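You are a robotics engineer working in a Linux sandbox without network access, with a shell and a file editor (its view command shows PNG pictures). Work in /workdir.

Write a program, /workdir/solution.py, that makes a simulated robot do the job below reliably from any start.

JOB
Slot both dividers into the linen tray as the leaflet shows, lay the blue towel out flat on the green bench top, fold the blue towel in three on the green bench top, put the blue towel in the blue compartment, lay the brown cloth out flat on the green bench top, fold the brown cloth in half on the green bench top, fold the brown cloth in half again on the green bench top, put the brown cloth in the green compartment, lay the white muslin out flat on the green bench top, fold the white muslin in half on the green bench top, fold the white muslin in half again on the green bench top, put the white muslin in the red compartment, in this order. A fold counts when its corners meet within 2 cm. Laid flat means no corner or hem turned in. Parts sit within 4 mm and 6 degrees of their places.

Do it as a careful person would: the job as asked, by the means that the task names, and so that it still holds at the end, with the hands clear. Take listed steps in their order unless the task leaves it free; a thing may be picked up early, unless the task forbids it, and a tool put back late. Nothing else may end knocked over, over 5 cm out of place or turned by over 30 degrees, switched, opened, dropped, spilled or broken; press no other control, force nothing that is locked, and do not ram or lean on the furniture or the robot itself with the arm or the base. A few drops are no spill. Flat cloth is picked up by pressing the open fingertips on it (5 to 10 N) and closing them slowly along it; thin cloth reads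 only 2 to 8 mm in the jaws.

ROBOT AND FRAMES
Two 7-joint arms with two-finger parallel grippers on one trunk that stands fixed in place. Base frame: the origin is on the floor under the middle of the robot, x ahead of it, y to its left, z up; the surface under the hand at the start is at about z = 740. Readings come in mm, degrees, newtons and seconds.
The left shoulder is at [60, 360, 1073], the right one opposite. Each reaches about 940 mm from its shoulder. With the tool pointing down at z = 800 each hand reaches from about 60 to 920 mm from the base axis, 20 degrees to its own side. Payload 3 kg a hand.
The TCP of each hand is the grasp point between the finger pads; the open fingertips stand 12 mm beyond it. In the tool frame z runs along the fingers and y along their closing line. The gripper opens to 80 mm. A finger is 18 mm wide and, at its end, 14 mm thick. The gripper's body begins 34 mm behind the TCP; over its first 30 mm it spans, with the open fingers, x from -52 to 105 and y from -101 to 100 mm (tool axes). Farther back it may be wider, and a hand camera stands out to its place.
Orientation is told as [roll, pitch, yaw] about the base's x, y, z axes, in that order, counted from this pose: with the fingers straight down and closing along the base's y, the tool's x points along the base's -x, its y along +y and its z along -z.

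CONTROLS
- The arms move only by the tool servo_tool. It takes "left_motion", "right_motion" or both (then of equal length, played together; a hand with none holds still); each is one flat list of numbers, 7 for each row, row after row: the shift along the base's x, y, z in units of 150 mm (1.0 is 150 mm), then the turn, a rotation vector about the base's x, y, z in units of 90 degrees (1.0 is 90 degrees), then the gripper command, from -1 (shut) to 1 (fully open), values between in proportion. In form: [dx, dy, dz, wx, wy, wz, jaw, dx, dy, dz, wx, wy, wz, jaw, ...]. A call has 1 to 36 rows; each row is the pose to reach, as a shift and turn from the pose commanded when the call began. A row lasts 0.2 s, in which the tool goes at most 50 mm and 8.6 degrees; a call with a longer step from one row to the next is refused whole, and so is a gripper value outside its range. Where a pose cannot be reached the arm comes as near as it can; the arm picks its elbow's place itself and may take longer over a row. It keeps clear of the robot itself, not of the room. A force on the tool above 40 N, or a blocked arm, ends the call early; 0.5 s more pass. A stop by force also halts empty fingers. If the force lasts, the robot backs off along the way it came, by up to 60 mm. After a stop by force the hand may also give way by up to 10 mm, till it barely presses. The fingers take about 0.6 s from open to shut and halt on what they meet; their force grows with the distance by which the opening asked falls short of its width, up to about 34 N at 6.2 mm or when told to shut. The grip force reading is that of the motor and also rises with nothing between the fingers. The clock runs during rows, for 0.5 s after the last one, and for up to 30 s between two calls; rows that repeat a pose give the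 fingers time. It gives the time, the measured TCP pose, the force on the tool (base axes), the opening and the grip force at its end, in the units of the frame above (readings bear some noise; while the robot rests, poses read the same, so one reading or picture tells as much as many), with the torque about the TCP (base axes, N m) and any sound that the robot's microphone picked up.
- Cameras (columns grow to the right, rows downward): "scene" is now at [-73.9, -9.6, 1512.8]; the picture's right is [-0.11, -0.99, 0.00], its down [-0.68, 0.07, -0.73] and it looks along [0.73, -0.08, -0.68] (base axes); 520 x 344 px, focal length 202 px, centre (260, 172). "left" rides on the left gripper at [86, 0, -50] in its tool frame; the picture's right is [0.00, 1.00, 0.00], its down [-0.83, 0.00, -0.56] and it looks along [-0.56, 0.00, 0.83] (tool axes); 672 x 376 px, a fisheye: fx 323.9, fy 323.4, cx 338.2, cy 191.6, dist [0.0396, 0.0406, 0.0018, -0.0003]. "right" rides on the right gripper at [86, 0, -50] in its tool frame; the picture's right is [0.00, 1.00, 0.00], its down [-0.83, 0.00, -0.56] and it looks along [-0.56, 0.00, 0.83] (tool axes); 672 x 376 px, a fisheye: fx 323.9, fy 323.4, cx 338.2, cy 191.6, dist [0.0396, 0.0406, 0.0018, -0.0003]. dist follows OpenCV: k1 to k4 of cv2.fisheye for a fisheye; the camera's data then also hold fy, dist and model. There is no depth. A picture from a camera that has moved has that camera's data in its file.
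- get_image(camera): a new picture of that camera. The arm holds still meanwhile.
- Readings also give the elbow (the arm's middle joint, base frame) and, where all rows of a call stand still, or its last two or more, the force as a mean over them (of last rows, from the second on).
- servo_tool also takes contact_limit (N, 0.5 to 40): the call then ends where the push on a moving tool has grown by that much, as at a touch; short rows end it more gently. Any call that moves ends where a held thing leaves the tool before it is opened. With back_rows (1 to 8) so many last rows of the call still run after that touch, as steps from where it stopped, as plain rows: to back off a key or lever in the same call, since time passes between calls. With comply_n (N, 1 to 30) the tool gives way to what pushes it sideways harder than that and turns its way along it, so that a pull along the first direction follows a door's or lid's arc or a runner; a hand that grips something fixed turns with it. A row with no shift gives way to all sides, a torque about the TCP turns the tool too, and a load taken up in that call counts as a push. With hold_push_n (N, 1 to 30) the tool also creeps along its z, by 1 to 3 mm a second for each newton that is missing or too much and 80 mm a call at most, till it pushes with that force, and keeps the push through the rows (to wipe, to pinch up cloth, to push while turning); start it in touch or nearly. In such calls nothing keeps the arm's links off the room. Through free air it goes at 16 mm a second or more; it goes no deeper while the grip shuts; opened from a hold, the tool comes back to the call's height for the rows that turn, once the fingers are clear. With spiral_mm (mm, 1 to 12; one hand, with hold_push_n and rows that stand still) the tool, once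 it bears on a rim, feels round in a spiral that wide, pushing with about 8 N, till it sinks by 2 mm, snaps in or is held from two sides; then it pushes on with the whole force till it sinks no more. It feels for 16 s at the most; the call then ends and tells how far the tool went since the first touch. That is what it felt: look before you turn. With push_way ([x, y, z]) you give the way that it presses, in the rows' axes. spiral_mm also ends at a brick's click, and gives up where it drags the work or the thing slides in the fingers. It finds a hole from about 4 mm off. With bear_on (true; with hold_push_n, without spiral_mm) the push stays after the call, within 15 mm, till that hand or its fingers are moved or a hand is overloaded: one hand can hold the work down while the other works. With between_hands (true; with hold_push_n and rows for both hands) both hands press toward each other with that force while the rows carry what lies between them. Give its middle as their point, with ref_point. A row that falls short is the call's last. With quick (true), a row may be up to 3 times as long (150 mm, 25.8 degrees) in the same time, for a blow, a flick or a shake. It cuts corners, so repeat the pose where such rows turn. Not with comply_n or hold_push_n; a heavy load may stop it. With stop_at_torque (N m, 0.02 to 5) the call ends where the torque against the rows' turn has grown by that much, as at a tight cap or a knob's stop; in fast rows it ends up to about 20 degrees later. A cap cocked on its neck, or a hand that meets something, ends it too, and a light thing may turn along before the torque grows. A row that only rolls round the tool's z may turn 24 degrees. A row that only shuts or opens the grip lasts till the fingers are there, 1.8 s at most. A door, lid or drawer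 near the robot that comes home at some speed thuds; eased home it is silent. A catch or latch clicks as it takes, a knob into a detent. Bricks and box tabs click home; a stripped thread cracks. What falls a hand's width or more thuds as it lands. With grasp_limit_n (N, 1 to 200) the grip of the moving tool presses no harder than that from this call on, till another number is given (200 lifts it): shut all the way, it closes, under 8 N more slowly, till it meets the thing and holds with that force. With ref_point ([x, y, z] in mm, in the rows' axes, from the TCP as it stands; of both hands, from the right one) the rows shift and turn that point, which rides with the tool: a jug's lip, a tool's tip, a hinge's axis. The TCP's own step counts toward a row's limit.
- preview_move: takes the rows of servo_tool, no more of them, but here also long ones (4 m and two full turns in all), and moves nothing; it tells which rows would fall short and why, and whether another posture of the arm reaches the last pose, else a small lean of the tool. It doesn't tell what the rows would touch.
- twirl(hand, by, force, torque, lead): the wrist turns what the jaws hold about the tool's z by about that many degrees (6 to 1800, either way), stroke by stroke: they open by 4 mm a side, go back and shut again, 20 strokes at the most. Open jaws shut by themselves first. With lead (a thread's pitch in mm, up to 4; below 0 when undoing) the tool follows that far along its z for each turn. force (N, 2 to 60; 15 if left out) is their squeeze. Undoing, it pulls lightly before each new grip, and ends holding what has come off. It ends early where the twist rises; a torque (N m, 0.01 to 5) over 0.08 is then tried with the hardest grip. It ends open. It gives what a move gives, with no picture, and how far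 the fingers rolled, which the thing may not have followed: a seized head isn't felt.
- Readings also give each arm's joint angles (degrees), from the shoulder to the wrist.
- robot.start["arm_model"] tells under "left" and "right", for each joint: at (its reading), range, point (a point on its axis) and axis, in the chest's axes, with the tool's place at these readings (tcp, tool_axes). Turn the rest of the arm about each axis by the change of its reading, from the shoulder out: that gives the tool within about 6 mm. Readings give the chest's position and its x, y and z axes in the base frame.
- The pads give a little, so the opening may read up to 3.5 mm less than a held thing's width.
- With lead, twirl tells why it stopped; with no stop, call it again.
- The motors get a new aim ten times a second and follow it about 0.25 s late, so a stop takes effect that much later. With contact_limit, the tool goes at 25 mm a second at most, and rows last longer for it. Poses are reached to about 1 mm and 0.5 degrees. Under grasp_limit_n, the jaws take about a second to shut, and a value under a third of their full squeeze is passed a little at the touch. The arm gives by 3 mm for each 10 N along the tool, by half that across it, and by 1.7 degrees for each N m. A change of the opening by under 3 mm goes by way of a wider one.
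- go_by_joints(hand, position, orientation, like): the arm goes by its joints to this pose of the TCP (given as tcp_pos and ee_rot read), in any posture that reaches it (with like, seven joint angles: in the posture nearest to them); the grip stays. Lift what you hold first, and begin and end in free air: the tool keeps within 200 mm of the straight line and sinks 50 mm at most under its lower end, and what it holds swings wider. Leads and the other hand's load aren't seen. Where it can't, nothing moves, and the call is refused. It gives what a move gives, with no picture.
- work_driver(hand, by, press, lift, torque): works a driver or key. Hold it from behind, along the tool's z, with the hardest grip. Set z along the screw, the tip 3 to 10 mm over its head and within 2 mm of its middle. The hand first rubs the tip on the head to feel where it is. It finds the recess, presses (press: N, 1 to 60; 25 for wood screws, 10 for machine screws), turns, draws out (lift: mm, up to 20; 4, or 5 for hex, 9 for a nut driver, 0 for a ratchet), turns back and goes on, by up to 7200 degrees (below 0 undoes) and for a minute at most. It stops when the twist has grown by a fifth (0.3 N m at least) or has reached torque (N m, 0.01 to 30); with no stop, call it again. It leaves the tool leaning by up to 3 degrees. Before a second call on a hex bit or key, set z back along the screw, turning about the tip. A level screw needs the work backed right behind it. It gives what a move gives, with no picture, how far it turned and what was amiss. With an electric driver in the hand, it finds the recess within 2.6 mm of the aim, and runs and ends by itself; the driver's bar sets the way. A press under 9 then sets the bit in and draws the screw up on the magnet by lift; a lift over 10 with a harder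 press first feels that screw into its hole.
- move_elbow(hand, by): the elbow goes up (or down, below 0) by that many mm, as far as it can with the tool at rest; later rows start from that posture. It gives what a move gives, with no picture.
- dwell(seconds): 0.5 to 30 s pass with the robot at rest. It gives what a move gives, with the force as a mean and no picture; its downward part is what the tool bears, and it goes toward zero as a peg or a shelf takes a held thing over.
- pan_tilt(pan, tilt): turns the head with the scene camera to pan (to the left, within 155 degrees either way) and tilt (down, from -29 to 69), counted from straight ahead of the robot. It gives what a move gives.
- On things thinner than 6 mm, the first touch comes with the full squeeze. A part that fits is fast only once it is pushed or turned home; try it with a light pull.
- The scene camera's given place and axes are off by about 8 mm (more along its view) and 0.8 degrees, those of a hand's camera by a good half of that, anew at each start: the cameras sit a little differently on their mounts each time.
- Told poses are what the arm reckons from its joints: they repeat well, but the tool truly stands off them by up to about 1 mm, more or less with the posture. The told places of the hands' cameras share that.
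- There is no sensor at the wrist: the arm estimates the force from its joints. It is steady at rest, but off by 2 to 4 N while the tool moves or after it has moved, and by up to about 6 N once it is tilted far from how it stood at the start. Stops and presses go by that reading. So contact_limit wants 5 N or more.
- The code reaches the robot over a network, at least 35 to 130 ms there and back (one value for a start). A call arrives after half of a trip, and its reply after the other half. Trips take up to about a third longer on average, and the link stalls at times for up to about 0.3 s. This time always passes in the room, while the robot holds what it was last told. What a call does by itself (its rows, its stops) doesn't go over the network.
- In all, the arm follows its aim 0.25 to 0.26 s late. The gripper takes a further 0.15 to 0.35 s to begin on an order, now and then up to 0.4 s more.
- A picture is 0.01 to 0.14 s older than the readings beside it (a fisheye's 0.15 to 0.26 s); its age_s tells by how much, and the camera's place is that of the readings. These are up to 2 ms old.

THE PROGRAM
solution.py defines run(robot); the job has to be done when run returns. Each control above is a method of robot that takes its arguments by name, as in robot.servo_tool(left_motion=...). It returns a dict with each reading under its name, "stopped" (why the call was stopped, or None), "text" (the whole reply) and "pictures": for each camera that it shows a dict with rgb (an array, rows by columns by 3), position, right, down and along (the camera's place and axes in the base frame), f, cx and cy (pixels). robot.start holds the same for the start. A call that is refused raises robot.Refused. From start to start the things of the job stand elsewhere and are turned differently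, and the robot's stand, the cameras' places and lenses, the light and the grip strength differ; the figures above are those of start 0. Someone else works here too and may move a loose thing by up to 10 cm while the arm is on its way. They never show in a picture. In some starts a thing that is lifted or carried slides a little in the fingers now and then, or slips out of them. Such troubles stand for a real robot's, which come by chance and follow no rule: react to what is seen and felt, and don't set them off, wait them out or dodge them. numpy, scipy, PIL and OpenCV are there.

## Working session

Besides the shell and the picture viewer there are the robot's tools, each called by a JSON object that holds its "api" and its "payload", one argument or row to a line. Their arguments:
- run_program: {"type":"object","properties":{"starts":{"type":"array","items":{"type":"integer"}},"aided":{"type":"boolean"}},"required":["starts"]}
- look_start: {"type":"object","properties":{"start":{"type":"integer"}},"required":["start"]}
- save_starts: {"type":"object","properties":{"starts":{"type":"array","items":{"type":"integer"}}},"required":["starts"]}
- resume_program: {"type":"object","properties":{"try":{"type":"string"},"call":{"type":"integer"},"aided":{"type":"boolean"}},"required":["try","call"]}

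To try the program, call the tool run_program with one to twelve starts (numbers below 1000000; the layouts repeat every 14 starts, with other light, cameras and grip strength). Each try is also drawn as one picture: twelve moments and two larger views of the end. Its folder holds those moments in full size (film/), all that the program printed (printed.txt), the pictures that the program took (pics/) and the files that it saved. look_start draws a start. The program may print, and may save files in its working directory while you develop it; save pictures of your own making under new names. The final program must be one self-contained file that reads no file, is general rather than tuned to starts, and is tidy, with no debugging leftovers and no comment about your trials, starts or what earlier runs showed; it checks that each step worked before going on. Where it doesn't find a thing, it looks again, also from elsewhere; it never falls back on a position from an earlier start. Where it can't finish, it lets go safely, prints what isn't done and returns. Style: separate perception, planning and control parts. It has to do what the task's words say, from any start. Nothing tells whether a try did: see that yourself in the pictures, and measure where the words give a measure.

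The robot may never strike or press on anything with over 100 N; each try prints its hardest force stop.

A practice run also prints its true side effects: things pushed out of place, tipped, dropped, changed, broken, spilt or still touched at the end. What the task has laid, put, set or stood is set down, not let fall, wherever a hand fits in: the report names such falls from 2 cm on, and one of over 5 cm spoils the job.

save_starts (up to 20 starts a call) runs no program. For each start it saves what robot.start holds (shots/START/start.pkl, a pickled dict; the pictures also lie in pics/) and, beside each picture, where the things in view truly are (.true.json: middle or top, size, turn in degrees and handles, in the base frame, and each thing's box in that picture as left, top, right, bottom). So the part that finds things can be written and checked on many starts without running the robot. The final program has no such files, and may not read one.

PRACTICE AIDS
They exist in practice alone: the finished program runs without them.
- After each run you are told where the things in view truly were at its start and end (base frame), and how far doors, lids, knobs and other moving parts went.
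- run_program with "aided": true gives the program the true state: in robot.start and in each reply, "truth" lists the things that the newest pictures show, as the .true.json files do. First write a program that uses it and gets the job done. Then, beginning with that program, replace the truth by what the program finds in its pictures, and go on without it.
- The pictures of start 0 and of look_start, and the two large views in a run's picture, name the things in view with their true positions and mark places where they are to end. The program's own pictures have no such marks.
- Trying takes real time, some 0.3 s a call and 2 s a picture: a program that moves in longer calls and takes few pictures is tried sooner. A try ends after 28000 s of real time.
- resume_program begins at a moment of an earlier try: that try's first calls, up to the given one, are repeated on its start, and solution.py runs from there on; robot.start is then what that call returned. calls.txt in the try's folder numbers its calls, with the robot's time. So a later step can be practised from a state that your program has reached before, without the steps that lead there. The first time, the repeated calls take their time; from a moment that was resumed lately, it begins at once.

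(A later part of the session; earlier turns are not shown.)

```bash
cd /workdir; cat dev/p0_head.py | sed -n 1,78p; ls runs/038_start8; sed -n 1,200p runs/038_start8/calls.txt | sed -n '60,68p;120,127p' | cut -c1-400; grep -n "stopped\|STOP" runs/038_start8/log.txt | head -20; cat dev/harness.py
```

```text
"""Fit the dividers into the linen tray, then spread, fold and stow three cloths.

Lengths are in mm, angles in degrees, forces in N; places are in the robot's base frame.
The file has four parts: geometry, perception, planning and control. The job follows them.
"""
import itertools
from contextlib import suppress
from dataclasses import dataclass, replace
from functools import partial

import cv2
import numpy as np
from scipy import ndimage
from scipy.optimize import least_squares
from scipy.spatial.transform import Rotation

# The robot
HANDS = ("left", "right")
SIDE = {"left": 1.0, "right": -1.0}
SHOULDER = {"left": np.array([60.0, 360.0, 1073.0]), "right": np.array([60.0, -360.0, 1073.0])}
WRIST_REACH, WRIST_BEHIND_TCP, WRIST_ASIDE = 715.0, 207.0, 88.0
WRIST_TURN = (-203.0, 113.0)
FINGERTIP, FULLY_OPEN = 12.0, 80.0
GRIPPER_UNDERSIDE = [(x, y, -34.0) for x, half in ((-52, 60), (0, 101), (105, 60)) for y in (-half, half)]
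HAND_BALLS = np.array([(0, -70, -62, 36), (0, 70, -62, 36), (0, 0, -70, 52), (75, -35, -60, 36),
                       (75, 35, -60, 36), (0, 0, -140, 58), (0, 0, -215, 62)], float)
CAMERA_IN_TOOL, CAMERA_SQUINT = np.array([86.0, 0.0, -50.0]), 34.0

# The bench, the tray and its dividers
BENCH_Z, BENCH_WIDTH, BENCH_RIM = 740.0, 1176.0, 12.0
BACK_LIMIT = 960.0
TRAY_HALF, TRAY_INNER_HALF = 186.0, 178.0
TRAY_FLOOR_Z, TRAY_RIM_Z = BENCH_Z + 6.0, BENCH_Z + 40.0
PATCH_NEAR, PATCH_FAR = 12.0, 171.0
COMPARTMENT_MIDDLE = 91.5
DIVIDER_THICKNESS, DIVIDER_HEIGHT = 10.0, 42.0


@dataclass(frozen=True)
class Divider:
    """A divider, its place in the tray's frame, and where along it the fingers may hold it."""
    name: str
    length: float
    place: tuple
    turn: float
    holds: tuple


DIVIDERS = (Divider("long divider", 354.0, (0.0, 0.0), 0.0, (28.0, -28.0)),
            Divider("short divider", 171.0, (0.0, COMPARTMENT_MIDDLE), 90.0, (0, 25, -25, 45, -45)))


@dataclass(frozen=True)
class Cloth:
    """A cloth, its place in the tray's frame, and how far out it is set aside if it is in the way.

    Each fold takes its front over a share of its depth, and some mm on for what the crease takes up.
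    """
    name: str
    colour: str
    size: tuple
    folds: tuple
    patch: str
    place: tuple
    parking_x: float = 0.0


IN_THREE, IN_QUARTERS = ((2 / 3, -4.0), (1.0, -2.0)), ((1.0, 6.0), (1.0, -1.0))
CLOTHS = (Cloth("blue towel", "blue", (415.0, 297.0), IN_THREE, "blue patch", (0.0, -COMPARTMENT_MIDDLE)),
          Cloth("brown cloth", "brown", (277.0, 277.0), IN_QUARTERS, "green patch",
                (COMPARTMENT_MIDDLE, COMPARTMENT_MIDDLE), 905.0),
          Cloth("white muslin", "white", (277.0, 277.0), IN_QUARTERS, "red patch",
                (-COMPARTMENT_MIDDLE, COMPARTMENT_MIDDLE), 670.0))
CLOTH_COLOURS = tuple(cloth.colour for cloth in CLOTHS)


def cloths_after(cloth):
    return CLOTHS[CLOTHS.index(cloth) + 1:]
cal.pkl
calls.txt
film
film.png
log.txt
pics
printed.txt
solution.py
truth.txt
60 79.6 s servo_tool
61 81.5 s servo_tool
62 84.2 s servo_tool
63 92.0 s servo_tool
64 93.5 s servo_tool
65 94.5 s servo_tool
66 97.1 s servo_tool
67 99.6 s servo_tool
68 100.6 s servo_tool
120 199.4 s servo_tool
121 201.1 s servo_tool
122 203.9 s servo_tool
123 211.7 s servo_tool
124 213.2 s servo_tool
125 215.1 s servo_tool
126 216.5 s servo_tool
127 217.7 s servo_tool
55:   .  48   60.6 5 {'contact_limit': 6} r[ 730.9 -424.9  791.8][ -0.  -0. 180.] F[-0.  1. -0.] w41.8 g0 STOP stopped in row 5 (right hand): the force on the tool changed by as much as was asked; the commanded pose now l
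59:   .  52   67.1 5 {'contact_limit': 18} r[ 736.3 -335.9  772.2][  -0.    0. -178.] F[-0.  1.  0.] w9.8 g28 STOP stopped in row 5 (right hand): the force on the tool changed by as much as was asked; the commanded pose now l
78:   .  65   94.5 3 {'contact_limit': 8} r[ 732.6 -577.7  798.8][  -0.    0. -180.] F[-0.  2. -0.] w9.8 g28 STOP stopped in row 2 (right hand): the force on the tool changed by as much as was asked; the commanded pose now l
81:   .  67   99.6 5 {'contact_limit': 18} r[ 735.9 -335.3  773.2][   0.    0. -178.] F[-1. -0.  5.] w9.8 g28 STOP stopped in row 4 (right hand): the force on the tool changed by as much as was asked; the commanded pose now l
108:   .  85  134.3 3 {'contact_limit': 8} r[ 738.6 -577.4  798.4][  -0.    0. -180.] F[ 0.  2. -1.] w9.8 g28 STOP stopped in row 2 (right hand): the force on the tool changed by as much as was asked; the commanded pose now l
111:   .  87  139.6 5 {'contact_limit': 18} r[ 736.2 -335.8  772.4][   0.    0. -178.] F[-1.  0.  1.] w9.8 g28 STOP stopped in row 5 (right hand): the force on the tool changed by as much as was asked; the commanded pose now l
138:   . 105  174.4 3 {'contact_limit': 8} r[ 747.9 -577.8  798.6][  -0.    0. -180.] F[-0.  2.  1.] w9.8 g28 STOP stopped in row 2 (right hand): the force on the tool changed by as much as was asked; the commanded pose now l
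141:   . 107  179.7 5 {'contact_limit': 18} r[ 736.7 -334.7  772.7][   0.    0. -178.] F[-2.  1.  5.] w9.8 g28 STOP stopped in row 5 (right hand): the force on the tool changed by as much as was asked; the commanded pose now l
168:   . 125  215.1 3 {'contact_limit': 8} r[ 755.6 -577.2  779.1][  -0.    0. -180.] F[ 0.  0. -1.] w9.8 g28 STOP stopped in row 3 (right hand): the force on the tool changed by as much as was asked; the commanded pose now l
195:   . 144  253.7 4 {'contact_limit': 8} r[ 787.4 -446.9  805.7][-1.  1. 90.] F[-0.  2. -1.] w9.6 g28 STOP stopped in row 2 (right hand): the force on the tool changed by as much as was asked; the commanded pose now l
198:   . 146  260.1 5 {'contact_limit': 18} r[ 719.5 -336.8  772.6][   0.    0. -178.] F[-0.  1.  1.] w9.6 g28 STOP stopped in row 5 (right hand): the force on the tool changed by as much as was asked; the commanded pose now l
227:   . 166  301.4 3 {'contact_limit': 8} r[ 787.5 -496.1  778.6][-0.  0. 90.] F[ 0.  0. -0.] w9.6 g28 STOP stopped in row 3 (right hand): the force on the tool changed by as much as was asked; the commanded pose now l
import builtins, time as _time, traceback
_log = open('log.txt', 'w'); _T = {}; _S = dict(n=0, t=0.0, w=_time.time())
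np.set_printoptions(precision=1, suppress=True, linewidth=220)
def log(*a):
    builtins.print(f"[{_S['n']:3d} {_S['t']:5.0f}s w{_time.time()-_S['w']:5.0f}]", *a, file=_log); _log.flush()
def truth(name, key=None):
    t = _T.get(name)
    if t is None: return None
    if key: return np.array(t[key])
    if 'own_corners' in t: return (np.array(t['own_corners']).astype(int).tolist(), t.get('lies_open'), t.get('top_z'))
    return {k: t[k] for k in ('centre', 'yaw', 'tilt') if k in t}
class Spy:
    def __init__(s, r): s._r = r; s.start = r.start; s.Refused = r.Refused; s._t(r.start)
    def _t(s, r):
        tr = r.get('truth')
        if tr is not None:
            for t in (tr['things'] if isinstance(tr, dict) else tr): _T[t['name']] = t
    def __getattr__(s, name):
        f = getattr(s._r, name)
        def g(**k):
            try: r = f(**k)
            except s.Refused as e:
                log('REFUSED', name, e); raise
            _S['n'] += 1; s._t(r)
            if name == 'get_image':
                if _T: builtins.print(_S['n'], k['camera'], __import__('json').dumps({n: t for n, t in _T.items() if 'own_corners' in t or 'divider' in n}), file=_tl); _tl.flush()
            elif 't' in r:
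                _S['t'] = r['t']
                hs = [h for h in HANDS if h + '_motion' in k]
                builtins.print(f"   . {_S['n']:3d} {r['t']:6.1f}", name if name != 'servo_tool' else len(k[hs[0] + '_motion']) // 7, {a: b for a, b in k.items() if 'motion' not in a} or '',
                    *[f"{h[0]}{np.array(r[h+'_tcp_pos'])}{np.array(r[h+'_ee_rot']).round()} F{np.array(r[h+'_ft_force']).round()} w{r[h+'_grip_width']} g{r[h+'_finger_force']:.0f}" for h in hs], ('STOP ' + r['stopped'][:110]) if r['stopped'] else '', file=_log); _log.flush()
            return r
        return g
_tl = open('truth.txt', 'w')
def run(robot):
    try: main(Spy(robot))
    except Exception:
        log(traceback.format_exc()); builtins.print(traceback.format_exc()[-600:])
    log('END')
```

```bash
cd /workdir; grep -h -E "entered|sunk" runs/03[3-8]_*/log.txt | awk '{ $1="";$2="";$3="";$4="";print }' | paste - - | cut -c1-120 | sed 's/.*entered/entered/' | head -120; cat runs/038_start9/log.txt | cut -c1-200 | sed -n '20,90p'
```

```text
entered [-0.4 0.1 -0.3]	    95] sunk [ 3.8 0.1 -0.2]
entered [ 0.4 -0.4 -0.2]	    163] sunk [ 0.7 -2.9 0.2]
entered [-0.2 0.4 0.2]	    92] sunk [ 2.9 -0.6 12.7]
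entered [-0.8 0.4 0.5]	    158] sunk [ 2. 0.6 19.5]
entered [ 0.8 -1. 3. ]	    235] sunk [ 0.1 -4.1 19.9]
entered [-0.1 -0. 0.3]	    298] sunk [ 0.6 -2.9 -0.6]
entered [ 0.2 0.3 -0.2]	    102] sunk [ 4.2 0.3 -0.6]
entered [1.4 0.1 0.2]	    163] sunk [ 0.8 -2.5 0. ]
entered [ 0.5 0.2 -0.2]	    99] sunk [3.8 0.6 0.4]
entered [ 0.2 0.7 -0.1]	    166] sunk [ 0.3 -3. 0.2]
entered [0.2 0.3 1.1]	    89] sunk [ 2.8 0.3 20.1]
entered [0.8 0.4 0.7]	    156] sunk [ 3.9 0.7 19.3]
entered [ 0.1 0.3 -0.3]	    227] sunk [ 0.8 -2.1 12.4]
entered [0. 0.2 0.3]	    290] sunk [ 0. -2.7 0.5]
entered [0.5 0.1 0.4]	    87] sunk [ 2.5 -0.3 0.1]
entered [0.7 0.5 0.3]	    150] sunk [ 0.5 -3. 1.4]
entered [ 0.8 -0.1 0.4]	    101] sunk [ 3.8 0.2 -0.3]
entered [-0.1 0.2 -0.4]	    164] sunk [ 0.7 -2.9 -0.5]
entered [ 0.1 -0. 1.4]	    89] sunk [ 3.6 0.1 20. ]
entered [0.7 0.3 0.2]	    159] sunk [ 3.8 -0. -0.2]
entered [ 1.1 -2.2 5.8]	    227] sunk [ 1.3 -4.2 22.7]
entered [-0.7 -0. -0.6]	    287] sunk [ 0.8 -2.2 0.2]
entered [-0.2 0. -0.1]	    92] sunk [3.9 0.2 0.3]
entered [ 0. 0.3 -0.5]	    153] sunk [ 0.5 -2.8 -0.1]
entered [ 0.4 0.8 -0.1]	    96] sunk [ 2.7 0.6 14.1]
entered [-0.4 0.5 -0.2]	    166] sunk [ 3.8 -0.3 0. ]
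entered [-0.1 0.6 -0.5]	    227] sunk [ 0.9 -3. -0.4]
entered [-0.2 -0.1 0.5]	    99] sunk [ 3.7 -0.1 0.5]
entered [0.5 0.4 0.3]	    161] sunk [ 0.1 -3.2 0. ]
entered [-0.1 0.2 -0.4]	    90] sunk [ 2.9 0.2 -0.3]
entered [0.4 0.4 0.2]	    151] sunk [ 0.4 -2.1 -0.2]
entered [ 0.6 -0.6 0.6]	    85] sunk [ 3.4 -0.5 19.6]
entered [ 0.6 -0.9 0. ]	    154] sunk [ 3.7 -0.1 0.2]
entered [ 0.2 -0.5 0. ]	    202] sunk [ 0.8 -3. 0.1]
entered [0. 1. 0.]	    75] sunk [3.2 0.9 0. ]
entered [-0.9 -0.2 0.4]	    122] sunk [ 0.3 -2.6 4.5]
entered [ 0.4 -0.5 0. ]	    73] sunk [ 2.3 -0.1 0.4]
entered [-0.2 -0.1 0.1]	    123] sunk [ 0.7 -2.5 0.1]
entered [ 0.3 0.4 -0.3]	    70] sunk [3.4 0.5 0. ]
entered [-0.5 0.5 -0.7]	    116] sunk [ 0.3 -2.4 0.3]
entered [-0.4 -0.1 0.3]	    73] sunk [ 2.8 0.5 -0.3]
entered [0.1 0.5 0.4]	    120] sunk [ 0.2 -4. 1. ]
entered [ 0.6 -0.5 0.4]	    70] sunk [3.6 0.3 0.2]
entered [-0.3 0.1 0.1]	    120] sunk [ 0.9 -3.1 -0.4]
entered [ 0. -0.1 0. ]	    74] sunk [ 3.2 -0.4 -0.2]
entered [-0.8 0.1 -0.8]	    125] sunk [ 0.5 -2.2 -0.3]
entered [ 0.3 -0.9 1.5]	    73] sunk [ 3.1 -1. 20.5]
entered [0.4 0.5 0.2]	    127] sunk [3.6 0.6 0. ]
entered [-0.2 -1.1 0.8]	    178] sunk [ 0.1 -3.2 21.8]
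entered [0.7 0. 0.5]	    233] sunk [ 0.1 -2.7 0.5]
entered [1. 0.5 0.7]	    68] sunk [3.5 0.3 0.6]
entered [-0.4 -0.5 0.4]	    116] sunk [ 0.8 -3.1 -0.2]
entered [ 0.4 0.5 -0.5]	    79] sunk [ 3.4 0.4 -0.1]
entered [ 0.2 -0.6 0.2]	    129] sunk [ 0.7 -3.3 0. ]
entered [-0.4 -0.7 0.1]	    70] sunk [ 2.7 0.6 -0.2]
entered [-1.1 -0.4 0.2]	    116] sunk [ 0.7 -3.2 0.2]
entered [ 0.3 -0.1 -0.1]	    73] sunk [ 2.7 -0.3 -0.6]
entered [0.1 0.7 0. ]	    118] sunk [ 1. -2.7 -0.5]
entered [ 0.3 -1. 1.2]	    73] sunk [ 3. -1.3 20.2]
entered [ 0.2 0.2 -0.5]	    125] sunk [ 3.6 0.5 -0.1]
entered [-0. -0.1 -1. ]	    170] sunk [ 0.2 -3.3 0.2]
entered [ 0.8 0.2 -1.1]	    79] sunk [ 3.4 0.2 -0.1]
entered [ 0.7 -0.2 -0.4]	    129] sunk [ 0.2 -3.4 0.3]
entered [ 0.5 -0.2 -0.2]	    79] sunk [ 3.4 0.3 -0.4]
entered [-0.1 0.7 0.4]	    128] sunk [ 0.5 -3.1 1.7]
entered [0.4 0.5 0.2]	    78] sunk [2.6 0.1 0.1]
entered [-0.3 0. 0.5]	    130] sunk [ 0.8 -3.1 0.2]
entered [ 0.2 0.6 -0.8]	    71] sunk [ 3.4 0.3 -0.5]
entered [ 0.3 0.3 -0.5]	    127] sunk [ 1. -2.8 -0.4]
entered [0.4 0.7 0.1]	    73] sunk [ 3.3 -0.6 0. ]
entered [-0.4 -0.7 -0.7]	    129] sunk [ 0.3 -3.3 2.7]
entered [0.1 0.2 0.4]	    80] sunk [ 3.8 0.1 -0.5]
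entered [ 0.3 0.2 -0.8]	    139] sunk [ 0.8 -2.9 0.8]
entered [ 0.7 -0.1 0.2]	    77] sunk [ 3.1 0.2 -0.3]
entered [-0.4 -0.6 -0.3]	    129] sunk [-0.2 -3.5 19.8]
entered [ 0.8 -0.3 -0.6]	    191] sunk [ 0.6 -3. 0.1]
entered [ 0.1 -0. -0.1]	    77] sunk [ 3.9 -0. 0.2]
entered [ 0.1 -0.1 0.3]	    126] sunk [ 0.5 -2.7 3.6]
entered [-0.4 0.2 -0.6]	    83] sunk [ 2.8 -0.5 13.6]
entered [ 0.6 -0.4 0.4]	    138] sunk [ 3.4 -0.1 0.2]
entered [ 0.1 -0.8 0.5]	    189] sunk [ 0.4 -3.2 -0.2]
entered [ 0.9 -0.9 0.1]	    73] sunk [ 3.2 0.3 -0.5]
entered [-0.2 0.4 -0.4]	    124] sunk [ 0.4 -2.3 2.3]
entered [ 0.7 -0.8 -0.2]	    74] sunk [ 3.3 -0.4 -0.3]
entered [-0.4 -0.2 -1. ]	    126] sunk [-0.3 -3.3 0.9]
entered [ 0.7 -0.6 -0.4]	    sunk [ 2.8 -0.3 -0.3]
entered [-0.9 -0.5 -0.6]	    sunk [ 1.1 -2.6 0.2]
entered [ 1.5 -0.6 1.3]	    106] sunk [ 4.1 -0.5 20.4]
entered [ 0.8 -0.5 -0.4]	    175] sunk [3. 0.3 0.2]
entered [0.1 0.3 0.6]	    sunk [ 0.2 -2.9 0.1]
entered [ 1. -1.1 0.5]	    95] sunk [ 3. -0.3 0. ]
entered [-0.4 -0. -0.6]	    161] sunk [ 0.2 -2.8 0.9]
entered [0.7 0.5 0.3]	    136] sunk [3.3 0.7 0.1]
entered [ 1.1 -0.6 0.7]	    88] sunk [ 4. -0.5 19.7]
entered [-0.5 -0.3 -0.5]	    149] sunk [ 2.7 -0.2 0.1]
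entered [-0. -0.4 0.3]	    161] sunk [ 4. 0. -2.1]
entered [ 0.4 -0.4 -0.5]	    222] sunk [ 1. -3.5 0.7]
entered [ 0.3 -1.3 1.2]	    95] sunk [ 3. -1. 20.2]
entered [0.5 0.2 0. ]	    164] sunk [ 3.7 0.7 -0.3]
entered [ 0. 0.6 -0.9]	    sunk [ 0.1 -2.6 -0.2]
entered [0.2 0.2 0.3]	    91] sunk [ 3.8 0.1 14.2]
entered [ 0.6 -0.5 0.2]	    156] sunk [3.6 0.1 0.2]
entered [0.2 0.3 0. ]	    123] sunk [ 3.1 -0.1 0.1]
entered [-0.2 -0.6 0.8]	    167] sunk [ 0.3 -3.1 2.2]
entered [ 0. 0.6 -0.4]	    94] sunk [ 3.2 0.4 -0.2]
entered [-0. -0.5 0.3]	    172] sunk [ 0.1 -2.8 -0.7]
entered [ 0.7 -0.3 0.5]	    174] sunk [3.4 0.6 0.3]
entered [-1.3 -0.6 0.2]	    sunk [ 0.9 -2.7 0.6]
entered [-0.1 -0.3 0.3]	    160] sunk [3.7 0.3 0.1]
entered [-0.2 -0.7 -0.6]	    203] sunk [ 0.3 -2.5 0.6]
entered [0.1 0.2 0.6]	    79] sunk [ 2.9 0.3 19.5]
entered [ 0.5 -1. 1.4]	    129] sunk [ 3.1 -0.3 0.4]
entered [ 0.2 -0.1 -0.2]	    sunk [ 1. -2.6 0.2]
entered [-0.2 0. 0.5]	    90] sunk [ 2.6 0. 19.5]
entered [ 0.3 -0.2 0.1]	    145] sunk [ 2.9 -0.3 0. ]
entered [-0.3 0.4 -1.1]	    sunk [ 1. -3.5 0.1]
entered [ 0.1 -0.9 0.8]	    151] sunk [ 2.9 -0.9 19.8]
entered [-0. -0.2 0.4]	    197] sunk [ 3. -0.1 19.4]
entered [-0.1 -0.6 0.6]	    sunk [ 2.9 -0.3 19.6]
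entered [ 0.6 -0. -0.3]	    sunk [3.3 0.6 0.1]
   .  27   31.0 9 {'quick': True} l[ 568.7  539.9 1127.2][ 0. 16. -0.] F[ 0.  1. -1.] w80.0 g0 r[ 717.3 -233.2  822.7][ -0.   0. 177.] F[1. 2. 0.] w42.0 g0 
   .  28   33.8 4 {'contact_limit': 15} r[ 716.1 -234.1  772.9][  0.   0. 178.] F[1. 1. 2.] w42.0 g0 
   .  29   35.0 1  r[ 716.1 -234.1  773. ][  0.   0. 178.] F[1. 2. 1.] w9.7 g31 
   .  30   38.2 11  r[ 724.7 -475.6  835.9][  -0.   -3. -180.] F[ 2.  1. -1.] w9.7 g31 
   .  31   46.0 36 {'contact_limit': 14} r[ 733.3 -472.3  802.2][  0.  -1. 180.] F[ 1. -1.  0.] w9.7 g31 
   .  32   47.6 5 {'contact_limit': 14} r[ 730.9 -475.4  798.1][  0.   0. 180.] F[ 2. -1. -0.] w9.7 g31 
[ 32    48s w   90] entered [ 0.1 -0.3  0.1]
   .  33   49.5 3 {'contact_limit': 8} r[ 730.7 -475.2  778.8][  0.   0. 180.] F[1. 1. 1.] w9.7 g31 STOP stopped in row 3 (right hand): the force on the tool changed by as much as was asked; the comma
[ 33    50s w   93] sunk [ 2.9 -0.1 -0.2]
   .  34   50.7 1  r[ 730.6 -475.2  778.7][  0.   0. 180.] F[0. 0. 0.] w35.7 g0 
   .  35   51.7 2  r[ 729.8 -474.9  838.7][  0.   0. 180.] F[1. 1. 0.] w35.7 g0 
   .  36   54.7 12 {'quick': True} l[ 568.8  539.6 1127.2][ 0. 16. -0.] F[-0.  1. -1.] w80.0 g0 r[ 704.7 -381.   987.6][ 2.  2. 15.] F[ 1. -0. -1.] w80.0 g0 
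   .  37   56.4 5 {'quick': True} l[ 568.7  539.8 1127.2][ 0. 16. -0.] F[-1.  1. -2.] w80.0 g0 r[ 696.6 -357.1 1014. ][  0.   4. -29.] F[ 1.  1. -1.] w80.0 g0 
[ 38    56s w  102] support 87
[ 38    56s w  102] tray Frame(origin=array([ 765.2, -474.6]), yaw=np.float64(0.10840004277601226)) {'centre': [765.0, -475.0, 760.0], 'yaw': -90.0, 'tilt': 0}
[ 38    56s w  102] SEATED {'centre': [764.0, -474.0, 767.0], 'yaw': -90.0, 'tilt': 0}
   .  39   59.5 11 {'quick': True} l[ 568.6  539.6 1127.3][ 0. 16. -0.] F[-1.  2. -1.] w80.0 g0 r[ 805.1 -213.9 1030.8][-16.  15. 133.] F[0. 1. 1.] w80.0 g0 
   .  40   61.1 5 {'quick': True} l[ 568.7  539.7 1127.2][ 0. 16. -0.] F[-1.  1. -0.] w80.0 g0 r[ 833.3 -173.4 1033.8][ -0.  29. 180.] F[ 2. -0.  1.] w80.0 g0 
[ 41    61s w  109] match (np.float32(1.0), Frame(origin=array([854.4, -99.4]), yaw=np.float64(64.0)))
[ 41    61s w  109] rough Frame(origin=array([854.4, -99.4]), yaw=np.float64(64.0))
   .  42   63.6 6 {'quick': True} l[ 568.9  540.2 1127.2][ 0. 16. -0.] F[-0.  1. -1.] w80.0 g0 r[ 713.7 -383.8  894.7][   0.   29. -180.] F[2. 1. 1.] w80.0 g0 
[ 43    64s w  113] support 38
[ 43    64s w  113] tray Frame(origin=array([ 765.4, -474.5]), yaw=np.float64(0.06516438521193003)) {'centre': [765.0, -475.0, 760.0], 'yaw': -90.0, 'tilt': 0}
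   .  44   65.7 6 {'quick': True} l[ 569.   539.6 1127.4][ 0. 16. -0.] F[-1.  1. -1.] w80.0 g0 r[803.8 -99.7 894.6][  0.  29. 180.] F[1. 1. 1.] w80.0 g0 
[ 45    66s w  116] match (np.float32(1.0), Frame(origin=array([ 856. , -102.7]), yaw=np.float64(66.0)))
[ 45    66s w  116] agreeing [22 22]
[ 45    66s w  116] fine Frame(origin=array([ 856.4, -101.5]), yaw=np.float64(66.89662505854047)) {'centre': [856.0, -101.0, 761.0], 'yaw': -23.0, 'tilt': 0}
   .  46   69.1 11 {'quick': True} l[ 569.   539.9 1127.3][ 0. 16. -0.] F[-1.  2. -1.] w80.0 g0 r[ 834.  -140.8  822.9][-5.  0. 67.] F[-0. -0.  0.] w42.0 g0 
   .  47   71.9 4 {'contact_limit': 15} r[ 839.1 -142.3  772.7][-5.  0. 67.] F[0. 1. 1.] w42.0 g0 
   .  48   73.7 1  r[ 839.1 -142.3  772.9][-5.  0. 67.] F[0. 2. 1.] w9.4 g31 
   .  49   75.3 5  r[ 846.7 -142.3  870.2][-14.  -4.  67.] F[0. 1. 0.] w9.7 g31 
   .  50   76.5 1  r[ 846.8 -142.6  870.5][-14.  -4.  67.] F[0. 1. 0.] w39.7 g0 
[ 51    76s w  129] DROPPED {'centre': [871.0, -105.0, 745.0], 'yaw': -32.0, 'tilt': 90}
[ 51    76s w  129] SETBACK test drop
   .  52   77.6 2  l[ 569.1  539.8 1130. ][ 0. 16. -0.] F[-1.  2.  0.] w80.0 g0 r[ 846.6 -142.6  872.6][-14.  -4.  67.] F[ 1.  0. -0.] w39.7 g0 
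   .  53   78.4 1  r[ 846.6 -142.8  889.6][-14.  -4.  67.] F[1. 0. 0.] w39.7 g0 
[ 53    78s w  131] joints left [-13.3   6.3  -4.5  99.7  -4.5  89.2 -17.4]
[ 53    78s w  131] joints right [  8.4  56.1  12.7  63.4 -21.1  49.  -40.1]
   .  54   80.9 9 {'quick': True} l[ 569.1  539.4 1130.4][ 0. 16. -0.] F[-1.  0. -2.] w80.0 g0 r[ 706.9 -355.7 1014.8][  0.   4. -30.] F[ 1.  1. -0.] w79.6 g0 
[ 55    81s w  134] support 87
[ 55    81s w  134] tray Frame(origin=array([ 765.1, -474.2]), yaw=np.float64(0.09413896006480225)) {'centre': [765.0, -475.0, 760.0], 'yaw': -90.0, 'tilt': 0}
   .  56   84.0 11 {'quick': True} l[ 568.9  539.6 1130.4][ 0. 16. -0.] F[-2.  2. -1.] w80.0 g0 r[ 806.7 -213.4 1030.3][-16.  16. 133.] F[0. 0. 0.] w79.6 g0 
   .  57   85.6 5 {'quick': True} l[ 569.2  539.6 1130.3][ 0. 16. -0.] F[-0.  1. -2.] w80.0 g0 r[ 833.9 -173.6 1034.8][ -0.  29. 180.] F[-0. -1.  0.] w79.6 g0 
[ 58    86s w  140] match (np.float32(0.98518515), Frame(origin=array([ 872., -108.]), yaw=np.float64(62.0)))
[ 58    86s w  140] rough Frame(origin=array([ 872., -108.]), yaw=np.float64(62.0))
   .  59   88.0 6 {'quick': True} l[ 569.1  539.3 1130.5][ 0. 16. -0.] F[ 0.  1. -1.] w80.0 g0 r[ 713.5 -383.   894.7][ -0.  29. 180.] F[2. 0. 0.] w79.6 g0 
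[ 60    88s w  144] support 40
[ 60    88s w  144] tray Frame(origin=array([ 765.6, -473.8]), yaw=np.float64(0.034915312273556695)) {'centre': [765.0, -475.0, 760.0], 'yaw': -90.0, 'tilt': 0}
   .  61   90.1 6 {'quick': True} l[ 569.   539.4 1130.1][ 0. 16. -0.] F[ 1.  0. -0.] w80.0 g0 r[ 820.9 -107.3  929.3][  0.  29. 180.] F[0. 1. 0.] w79.6 g0 
[ 62    90s w  148] match (np.float32(0.9629629), Frame(origin=array([ 871.6, -105.8]), yaw=np.float64(62.0)))
[ 62    90s w  148] agreeing [ 0 18]
[ 62    90s w  148] fine None {'centre': [871.0, -105.0, 745.0], 'yaw': -32.0, 'tilt': 90}
   .  63   92.3 5 {'quick': True} l[ 569.5  539.4 1130.5][ 0. 16. -0.] F[-0.  3. -1.] w80.0 g0 r[830.  -85.7 973.4][  0.  31. 152.] F[1. 1. 0.] w79.6 g0 
[ 64    92s w  152] match (np.float32(0.9774718), Frame(origin=array([ 872. , -103.5]), yaw=np.float64(64.0)))
[ 64    92s w  152] fallen True Frame(origin=array([ 872. , -103.5]), yaw=np.float64(64.0)) {'centre': [871.0, -105.0, 745.0], 'yaw': -32.0, 'tilt': 90}
   .  65   95.0 7 {'quick': True} l[ 568.1  540.1 1128.2][ 0. 16. -0.] F[-1.  2. -0.] w80.0 g0 r[ 871.8 -104.   871.7][   0.   23. -146.] F[0. 1. 0.] w0.0 g24 
   .  66   96.2 3  r[ 872.1 -103.2  807.8][   0.   23. -146.] F[0. 1. 1.] w0.0 g24 
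   .  67   99.0 4 {'contact_limit': 6} r[ 872.2 -103.   764.8][   0.   23. -146.] F[1. 2. 2.] w0.0 g24 STOP stopped in row 4 (right hand): the force on the tool changed by as much as was asked; the co
   .  68  100.7 5 {'hold_push_n': 8.0, 'push_way': [0, 0, -1]} r[ 872.6 -103.   764.7][   0.   22. -146.] F[-2.  1.  9.] w0.0 g24 
   .  69  102.5 6 {'hold_push_n': 8.0, 'push_way': [0, 0, -1]} r[ 817.9 -103.9  764.7][   0.   23. -146.] F[3. 2. 8.] w0.0 g24 
   .  70  103.6 2  r[ 816.3 -103.3  819.6][  -0.   22. -146.] F[0. 0. 0.] w0.0 g24 
   .  71  105.8 8 {'quick': True} l[ 568.1  539.9 1128.2][ 0. 16. -0.] F[0. 1. 0.] w80.0 g0 r[773.8 -83.  972.9][  0.  31. 154.] F[2. 1. 1.] w79.8 g0 
[ 72   106s w  167] match (np.float32(0.8473092), Frame(origin=array([ 816.8, -105.6]), yaw=np.float64(64.0)))
[ 72   106s w  167] fallen True Frame(origin=array([ 816.8, -105.6]), yaw=np.float64(64.0)) {'centre': [815.0, -106.0, 745.0], 'yaw': 177.0, 'tilt': 90}
   .  73  109.2 10 {'quick': True} l[ 568.2  540.  1128.2][ 0. 16. -0.] F[ 0.  3. -1.] w80.0 g0 r[ 806.  -128.1  842.3][ 0. -0. 64.] F[ 1.  1. -0.] w59.6 g0 
   .  74  110.3 2  r[ 805.5 -127.9  801.8][-0.  0. 64.] F[ 0. -1. -0.] w59.6 g0 
   .  75  113.2 5 {'contact_limit': 7} r[ 806.3 -127.8  755.2][ 0. -0. 64.] F[1. 1. 3.] w59.6 g0 STOP stopped in row 5 (right hand): the force on the tool changed by as much as was asked; the commande
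   .  76  114.1 1  r[ 805.5 -128.1  756.3][ 0. -0. 64.] F[ 2. -1.  0.] w59.6 g0 
   .  77  119.7 1  r[ 806.1 -127.8  757.1][ 0. -0. 64.] F[ 1. -1.  2.] w42.6 g31 
   .  78  123.3 15  r[533.1 -65.1 763.5][-0.  0. 90.] F[1. 0. 2.] w42.6 g31 
   .  79  124.6 2 {'contact_limit': 7} r[533.4 -64.1 758.2][-0.  0. 90.] F[1. 2. 3.] w42.6 g31 STOP stopped in row 2 (right hand): the force on the tool changed by as much as was asked; the commanded 
```

```bash
cd /workdir; cat runs/038_start9/log.txt | cut -c1-230 | sed -n '90,150p' | sed 's/l\[[^g]*g0 //' ; ls runs/038_start9/pics | sed -n 1,60p | tr '\n' ' '
```

```text
   .  79  124.6 2 {'contact_limit': 7} r[533.4 -64.1 758.2][-0.  0. 90.] F[1. 2. 3.] w42.6 g31 STOP stopped in row 2 (right hand): the force on the tool changed by as much as was asked; the commanded pose now l
   .  80  125.4 1  r[533.2 -65.5 759.1][-0.  0. 90.] F[ 1.  2. -1.] w42.6 g30 
   .  81  126.6 1  r[533.2 -65.5 759.2][-0.  0. 90.] F[ 1.  1. -0.] w61.7 g0 
   .  82  127.8 2  r[532.8 -65.6 829.1][-0.  0. 90.] F[-0.  1. -2.] w61.7 g0 
[ 83   128s w  227] laid at edge {'centre': [537.0, -39.0, 750.0], 'yaw': 164.0, 'tilt': 98}
   .  84  130.7 9 {'quick': True} r[476.7 -39.3 851.9][-72.  -0.  90.] F[1. 2. 0.] w39.7 g0 
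   .  85  132.7 7  r[515.3 -40.5 749. ][-72.   0.  90.] F[0. 1. 2.] w39.7 g0 
   .  86  133.9 3 {'grasp_limit_n': 12} r[515.5 -39.7 749.1][-72.  -0.  90.] F[ 1. -0.  1.] w23.7 g0 
   .  87  136.4 7  r[517.8 -40.1 766.5][-72.  -0.  90.] F[0. 1. 0.] w1.9 g13 
   .  88  137.7 1 {'grasp_limit_n': 200} r[517.8 -40.1 766.4][-72.  -0.  90.] F[0. 2. 0.] w1.7 g31 
   .  89  138.6 1  r[517.8 -40.1 766.4][-72.  -0.  90.] F[0. 1. 0.] w1.7 g31 
[ 89   139s w  244] regrasp {'right': (1.7, 31.3, array([517.8, -40.1, 766.4]), array([0.1, 1.1, 0.1]))}
[ 90   139s w  245] regrasp {'centre': [551.0, -56.0, 765.0], 'yaw': 130.0, 'tilt': 137}
   .  91  140.1 1  r[517.8 -40.1 766.4][-72.  -0.  90.] F[0. 1. 0.] w80.0 g0 
   .  92  142.3 8  r[462.5 -39.5 877. ][-72.   0.  90.] F[ 2.  2. -0.] w80.0 g0 
[ 92   142s w  249] SETBACK the fingers missed the short divider at the bench's edge
   .  93  143.3 2  r[462.1 -40.1 879.7][-72.  -0.  90.] F[2. 2. 0.] w80.0 g0 
   .  94  144.2 1  r[462.  -40.2 889.6][-72.  -0.  90.] F[ 2.  0. -1.] w80.0 g0 
[ 94   144s w  250] joints left [-13.3   6.2  -4.6  99.7  -4.5  89.3 -17.5]
[ 94   144s w  250] joints right [  51.2   13.7    0.4  145.  -120.5   59.9   70.8]
   .  95  147.6 12 {'quick': True} r[ 706.6 -355.3 1015. ][  0.   4. -30.] F[-0.  1. -1.] w80.0 g0 
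[ 96   148s w  254] support 87
[ 96   148s w  254] tray Frame(origin=array([ 764.9, -474.6]), yaw=np.float64(0.0881222141059373)) {'centre': [765.0, -475.0, 760.0], 'yaw': -90.0, 'tilt': 0}
   .  97  150.7 11 {'quick': True} r[ 806.3 -213.3 1030. ][-16.  16. 133.] F[0. 0. 0.] w80.0 g0 
   .  98  152.3 5 {'quick': True} r[ 834.1 -174.  1034.8][ -0.  29. 180.] F[ 1.  1. -1.] w80.0 g0 
[ 99   152s w  259] match (0.7, None)
[ 99   152s w  259] match (0.63, None)
[ 99   152s w  259] fallen True None {'centre': [546.0, -57.0, 748.0], 'yaw': -42.0, 'tilt': 84}
[ 99   152s w  259] match (0.55, None)
[ 99   152s w  259] fallen False None {'centre': [546.0, -57.0, 748.0], 'yaw': -42.0, 'tilt': 84}
[ 99   152s w  259] rough None
   . 100  155.2 6 {'quick': True} r[ 713.9 -444.3 1034. ][   0.   29. -180.] F[1. 1. 2.] w80.0 g0 
[101   155s w  263] match (np.float32(0.72630507), Frame(origin=array([776.7,  69.8]), yaw=np.float64(-14.0)))
[101   155s w  263] rough Frame(origin=array([776.7,  69.8]), yaw=np.float64(-14.0))
   . 102  157.1 4 {'quick': True} r[ 713.9 -383.5  895. ][ -0.  29. 180.] F[1. 1. 2.] w80.0 g0 
[103   157s w  266] support 42
[103   157s w  266] tray Frame(origin=array([ 765.2, -473.4]), yaw=np.float64(0.05770638766678244)) {'centre': [765.0, -475.0, 760.0], 'yaw': -90.0, 'tilt': 0}
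   . 104  159.6 8 {'quick': True} r[725.7  70.3 894. ][   0.   29. -180.] F[1. 0. 1.] w80.0 g0 
[105   160s w  270] match (0.7, None)
[105   160s w  270] fine None {'centre': [546.0, -57.0, 748.0], 'yaw': -42.0, 'tilt': 84}
   . 106  162.7 10 {'quick': True} r[646.3  22.8 972.9][-0. 31. 76.] F[ 0.  2. -1.] w80.0 g0 
[107   163s w  274] match (0.63, None)
[107   163s w  274] fallen True None {'centre': [546.0, -57.0, 748.0], 'yaw': -42.0, 'tilt': 84}
[107   163s w  274] match (0.55, None)
[107   163s w  274] fallen False None {'centre': [546.0, -57.0, 748.0], 'yaw': -42.0, 'tilt': 84}
[107   163s w  274] SETBACK the short divider is no longer where it was
   . 108  164.6 2  r[645.9  22.7 975.9][-0. 31. 76.] F[ 1.  0. -0.] w80.0 g0 
[108   165s w  275] joints left [-13.3   6.1  -4.6  99.3  -4.5  89.7 -17.5]
[108   165s w  275] joints right [ 42.4  56.4  -7.5  44.7 -13.3 103.4 -39.4]
   . 109  167.2 10 {'quick': True} r[ 706.2 -354.8 1014.5][  0.   4. -30.] F[ 0. -1.  1.] w80.0 g0 
[110   167s w  278] support 86
[110   167s w  278] tray Frame(origin=array([ 765.4, -474.4]), yaw=np.float64(0.06682451157891023)) {'centre': [765.0, -475.0, 760.0], 'yaw': -90.0, 'tilt': 0}
   . 111  170.3 11 {'quick': True} r[ 807.2 -212.1 1030. ][-16.  15. 133.] F[-0.  1. -0.] w80.0 g0 
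   . 112  171.9 5 {'quick': True} r[ 833.8 -174.5 1034.8][ -0.  29. 180.] F[0. 1. 1.] w80.0 g0 
[113   172s w  284] match (0.7, None)
[113   172s w  284] match (0.63, None)
[113   172s w  284] fallen True None {'centre': [546.0, -57.0, 748.0], 'yaw': -42.0, 'tilt': 84}
[113   172s w  284] match (0.55, None)
[113   172s w  284] fallen False None {'centre': [546.0, -57.0, 748.0], 'yaw': -42.0, 'tilt': 84}
[113   172s w  284] rough None
   . 114  175.0 6 {'quick': True} r[ 713.6 -444.5 1035. ][ -0.  29. 180.] F[1. 1. 2.] w80.0 g0 
000_left.json 000_left.png 000_right.json 000_right.png 000_scene.json 000_scene.png 002_left.json 002_left.png 003_right.json 003_right.png 005_left.json 005_left.png 006_right.json 006_right.png 010_left.json 010_left.png 011_right.json 011_right.png 013_left.json 013_left.png 014_right.json 014_right.png 017_left.json 017_left.png 018_right.json 018_right.png 020_left.json 020_left.png 021_right.json 021_right.png 025_right.json 025_right.png 028_right.json 028_right.png 030_right.json 030_right.png 045_right.json 045_right.png 049_right.json 049_right.png 051_right.json 051_right.png 054_right.json 054_right.png 061_scene.json 061_scene.png 065_right.json 065_right.png 069_right.json 069_right.png 071_right.json 071_right.png 074_right.json 074_right.png 076_right.json 076_right.png 086_right.json 086_right.png 100_scene.json 100_scene.png 
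```

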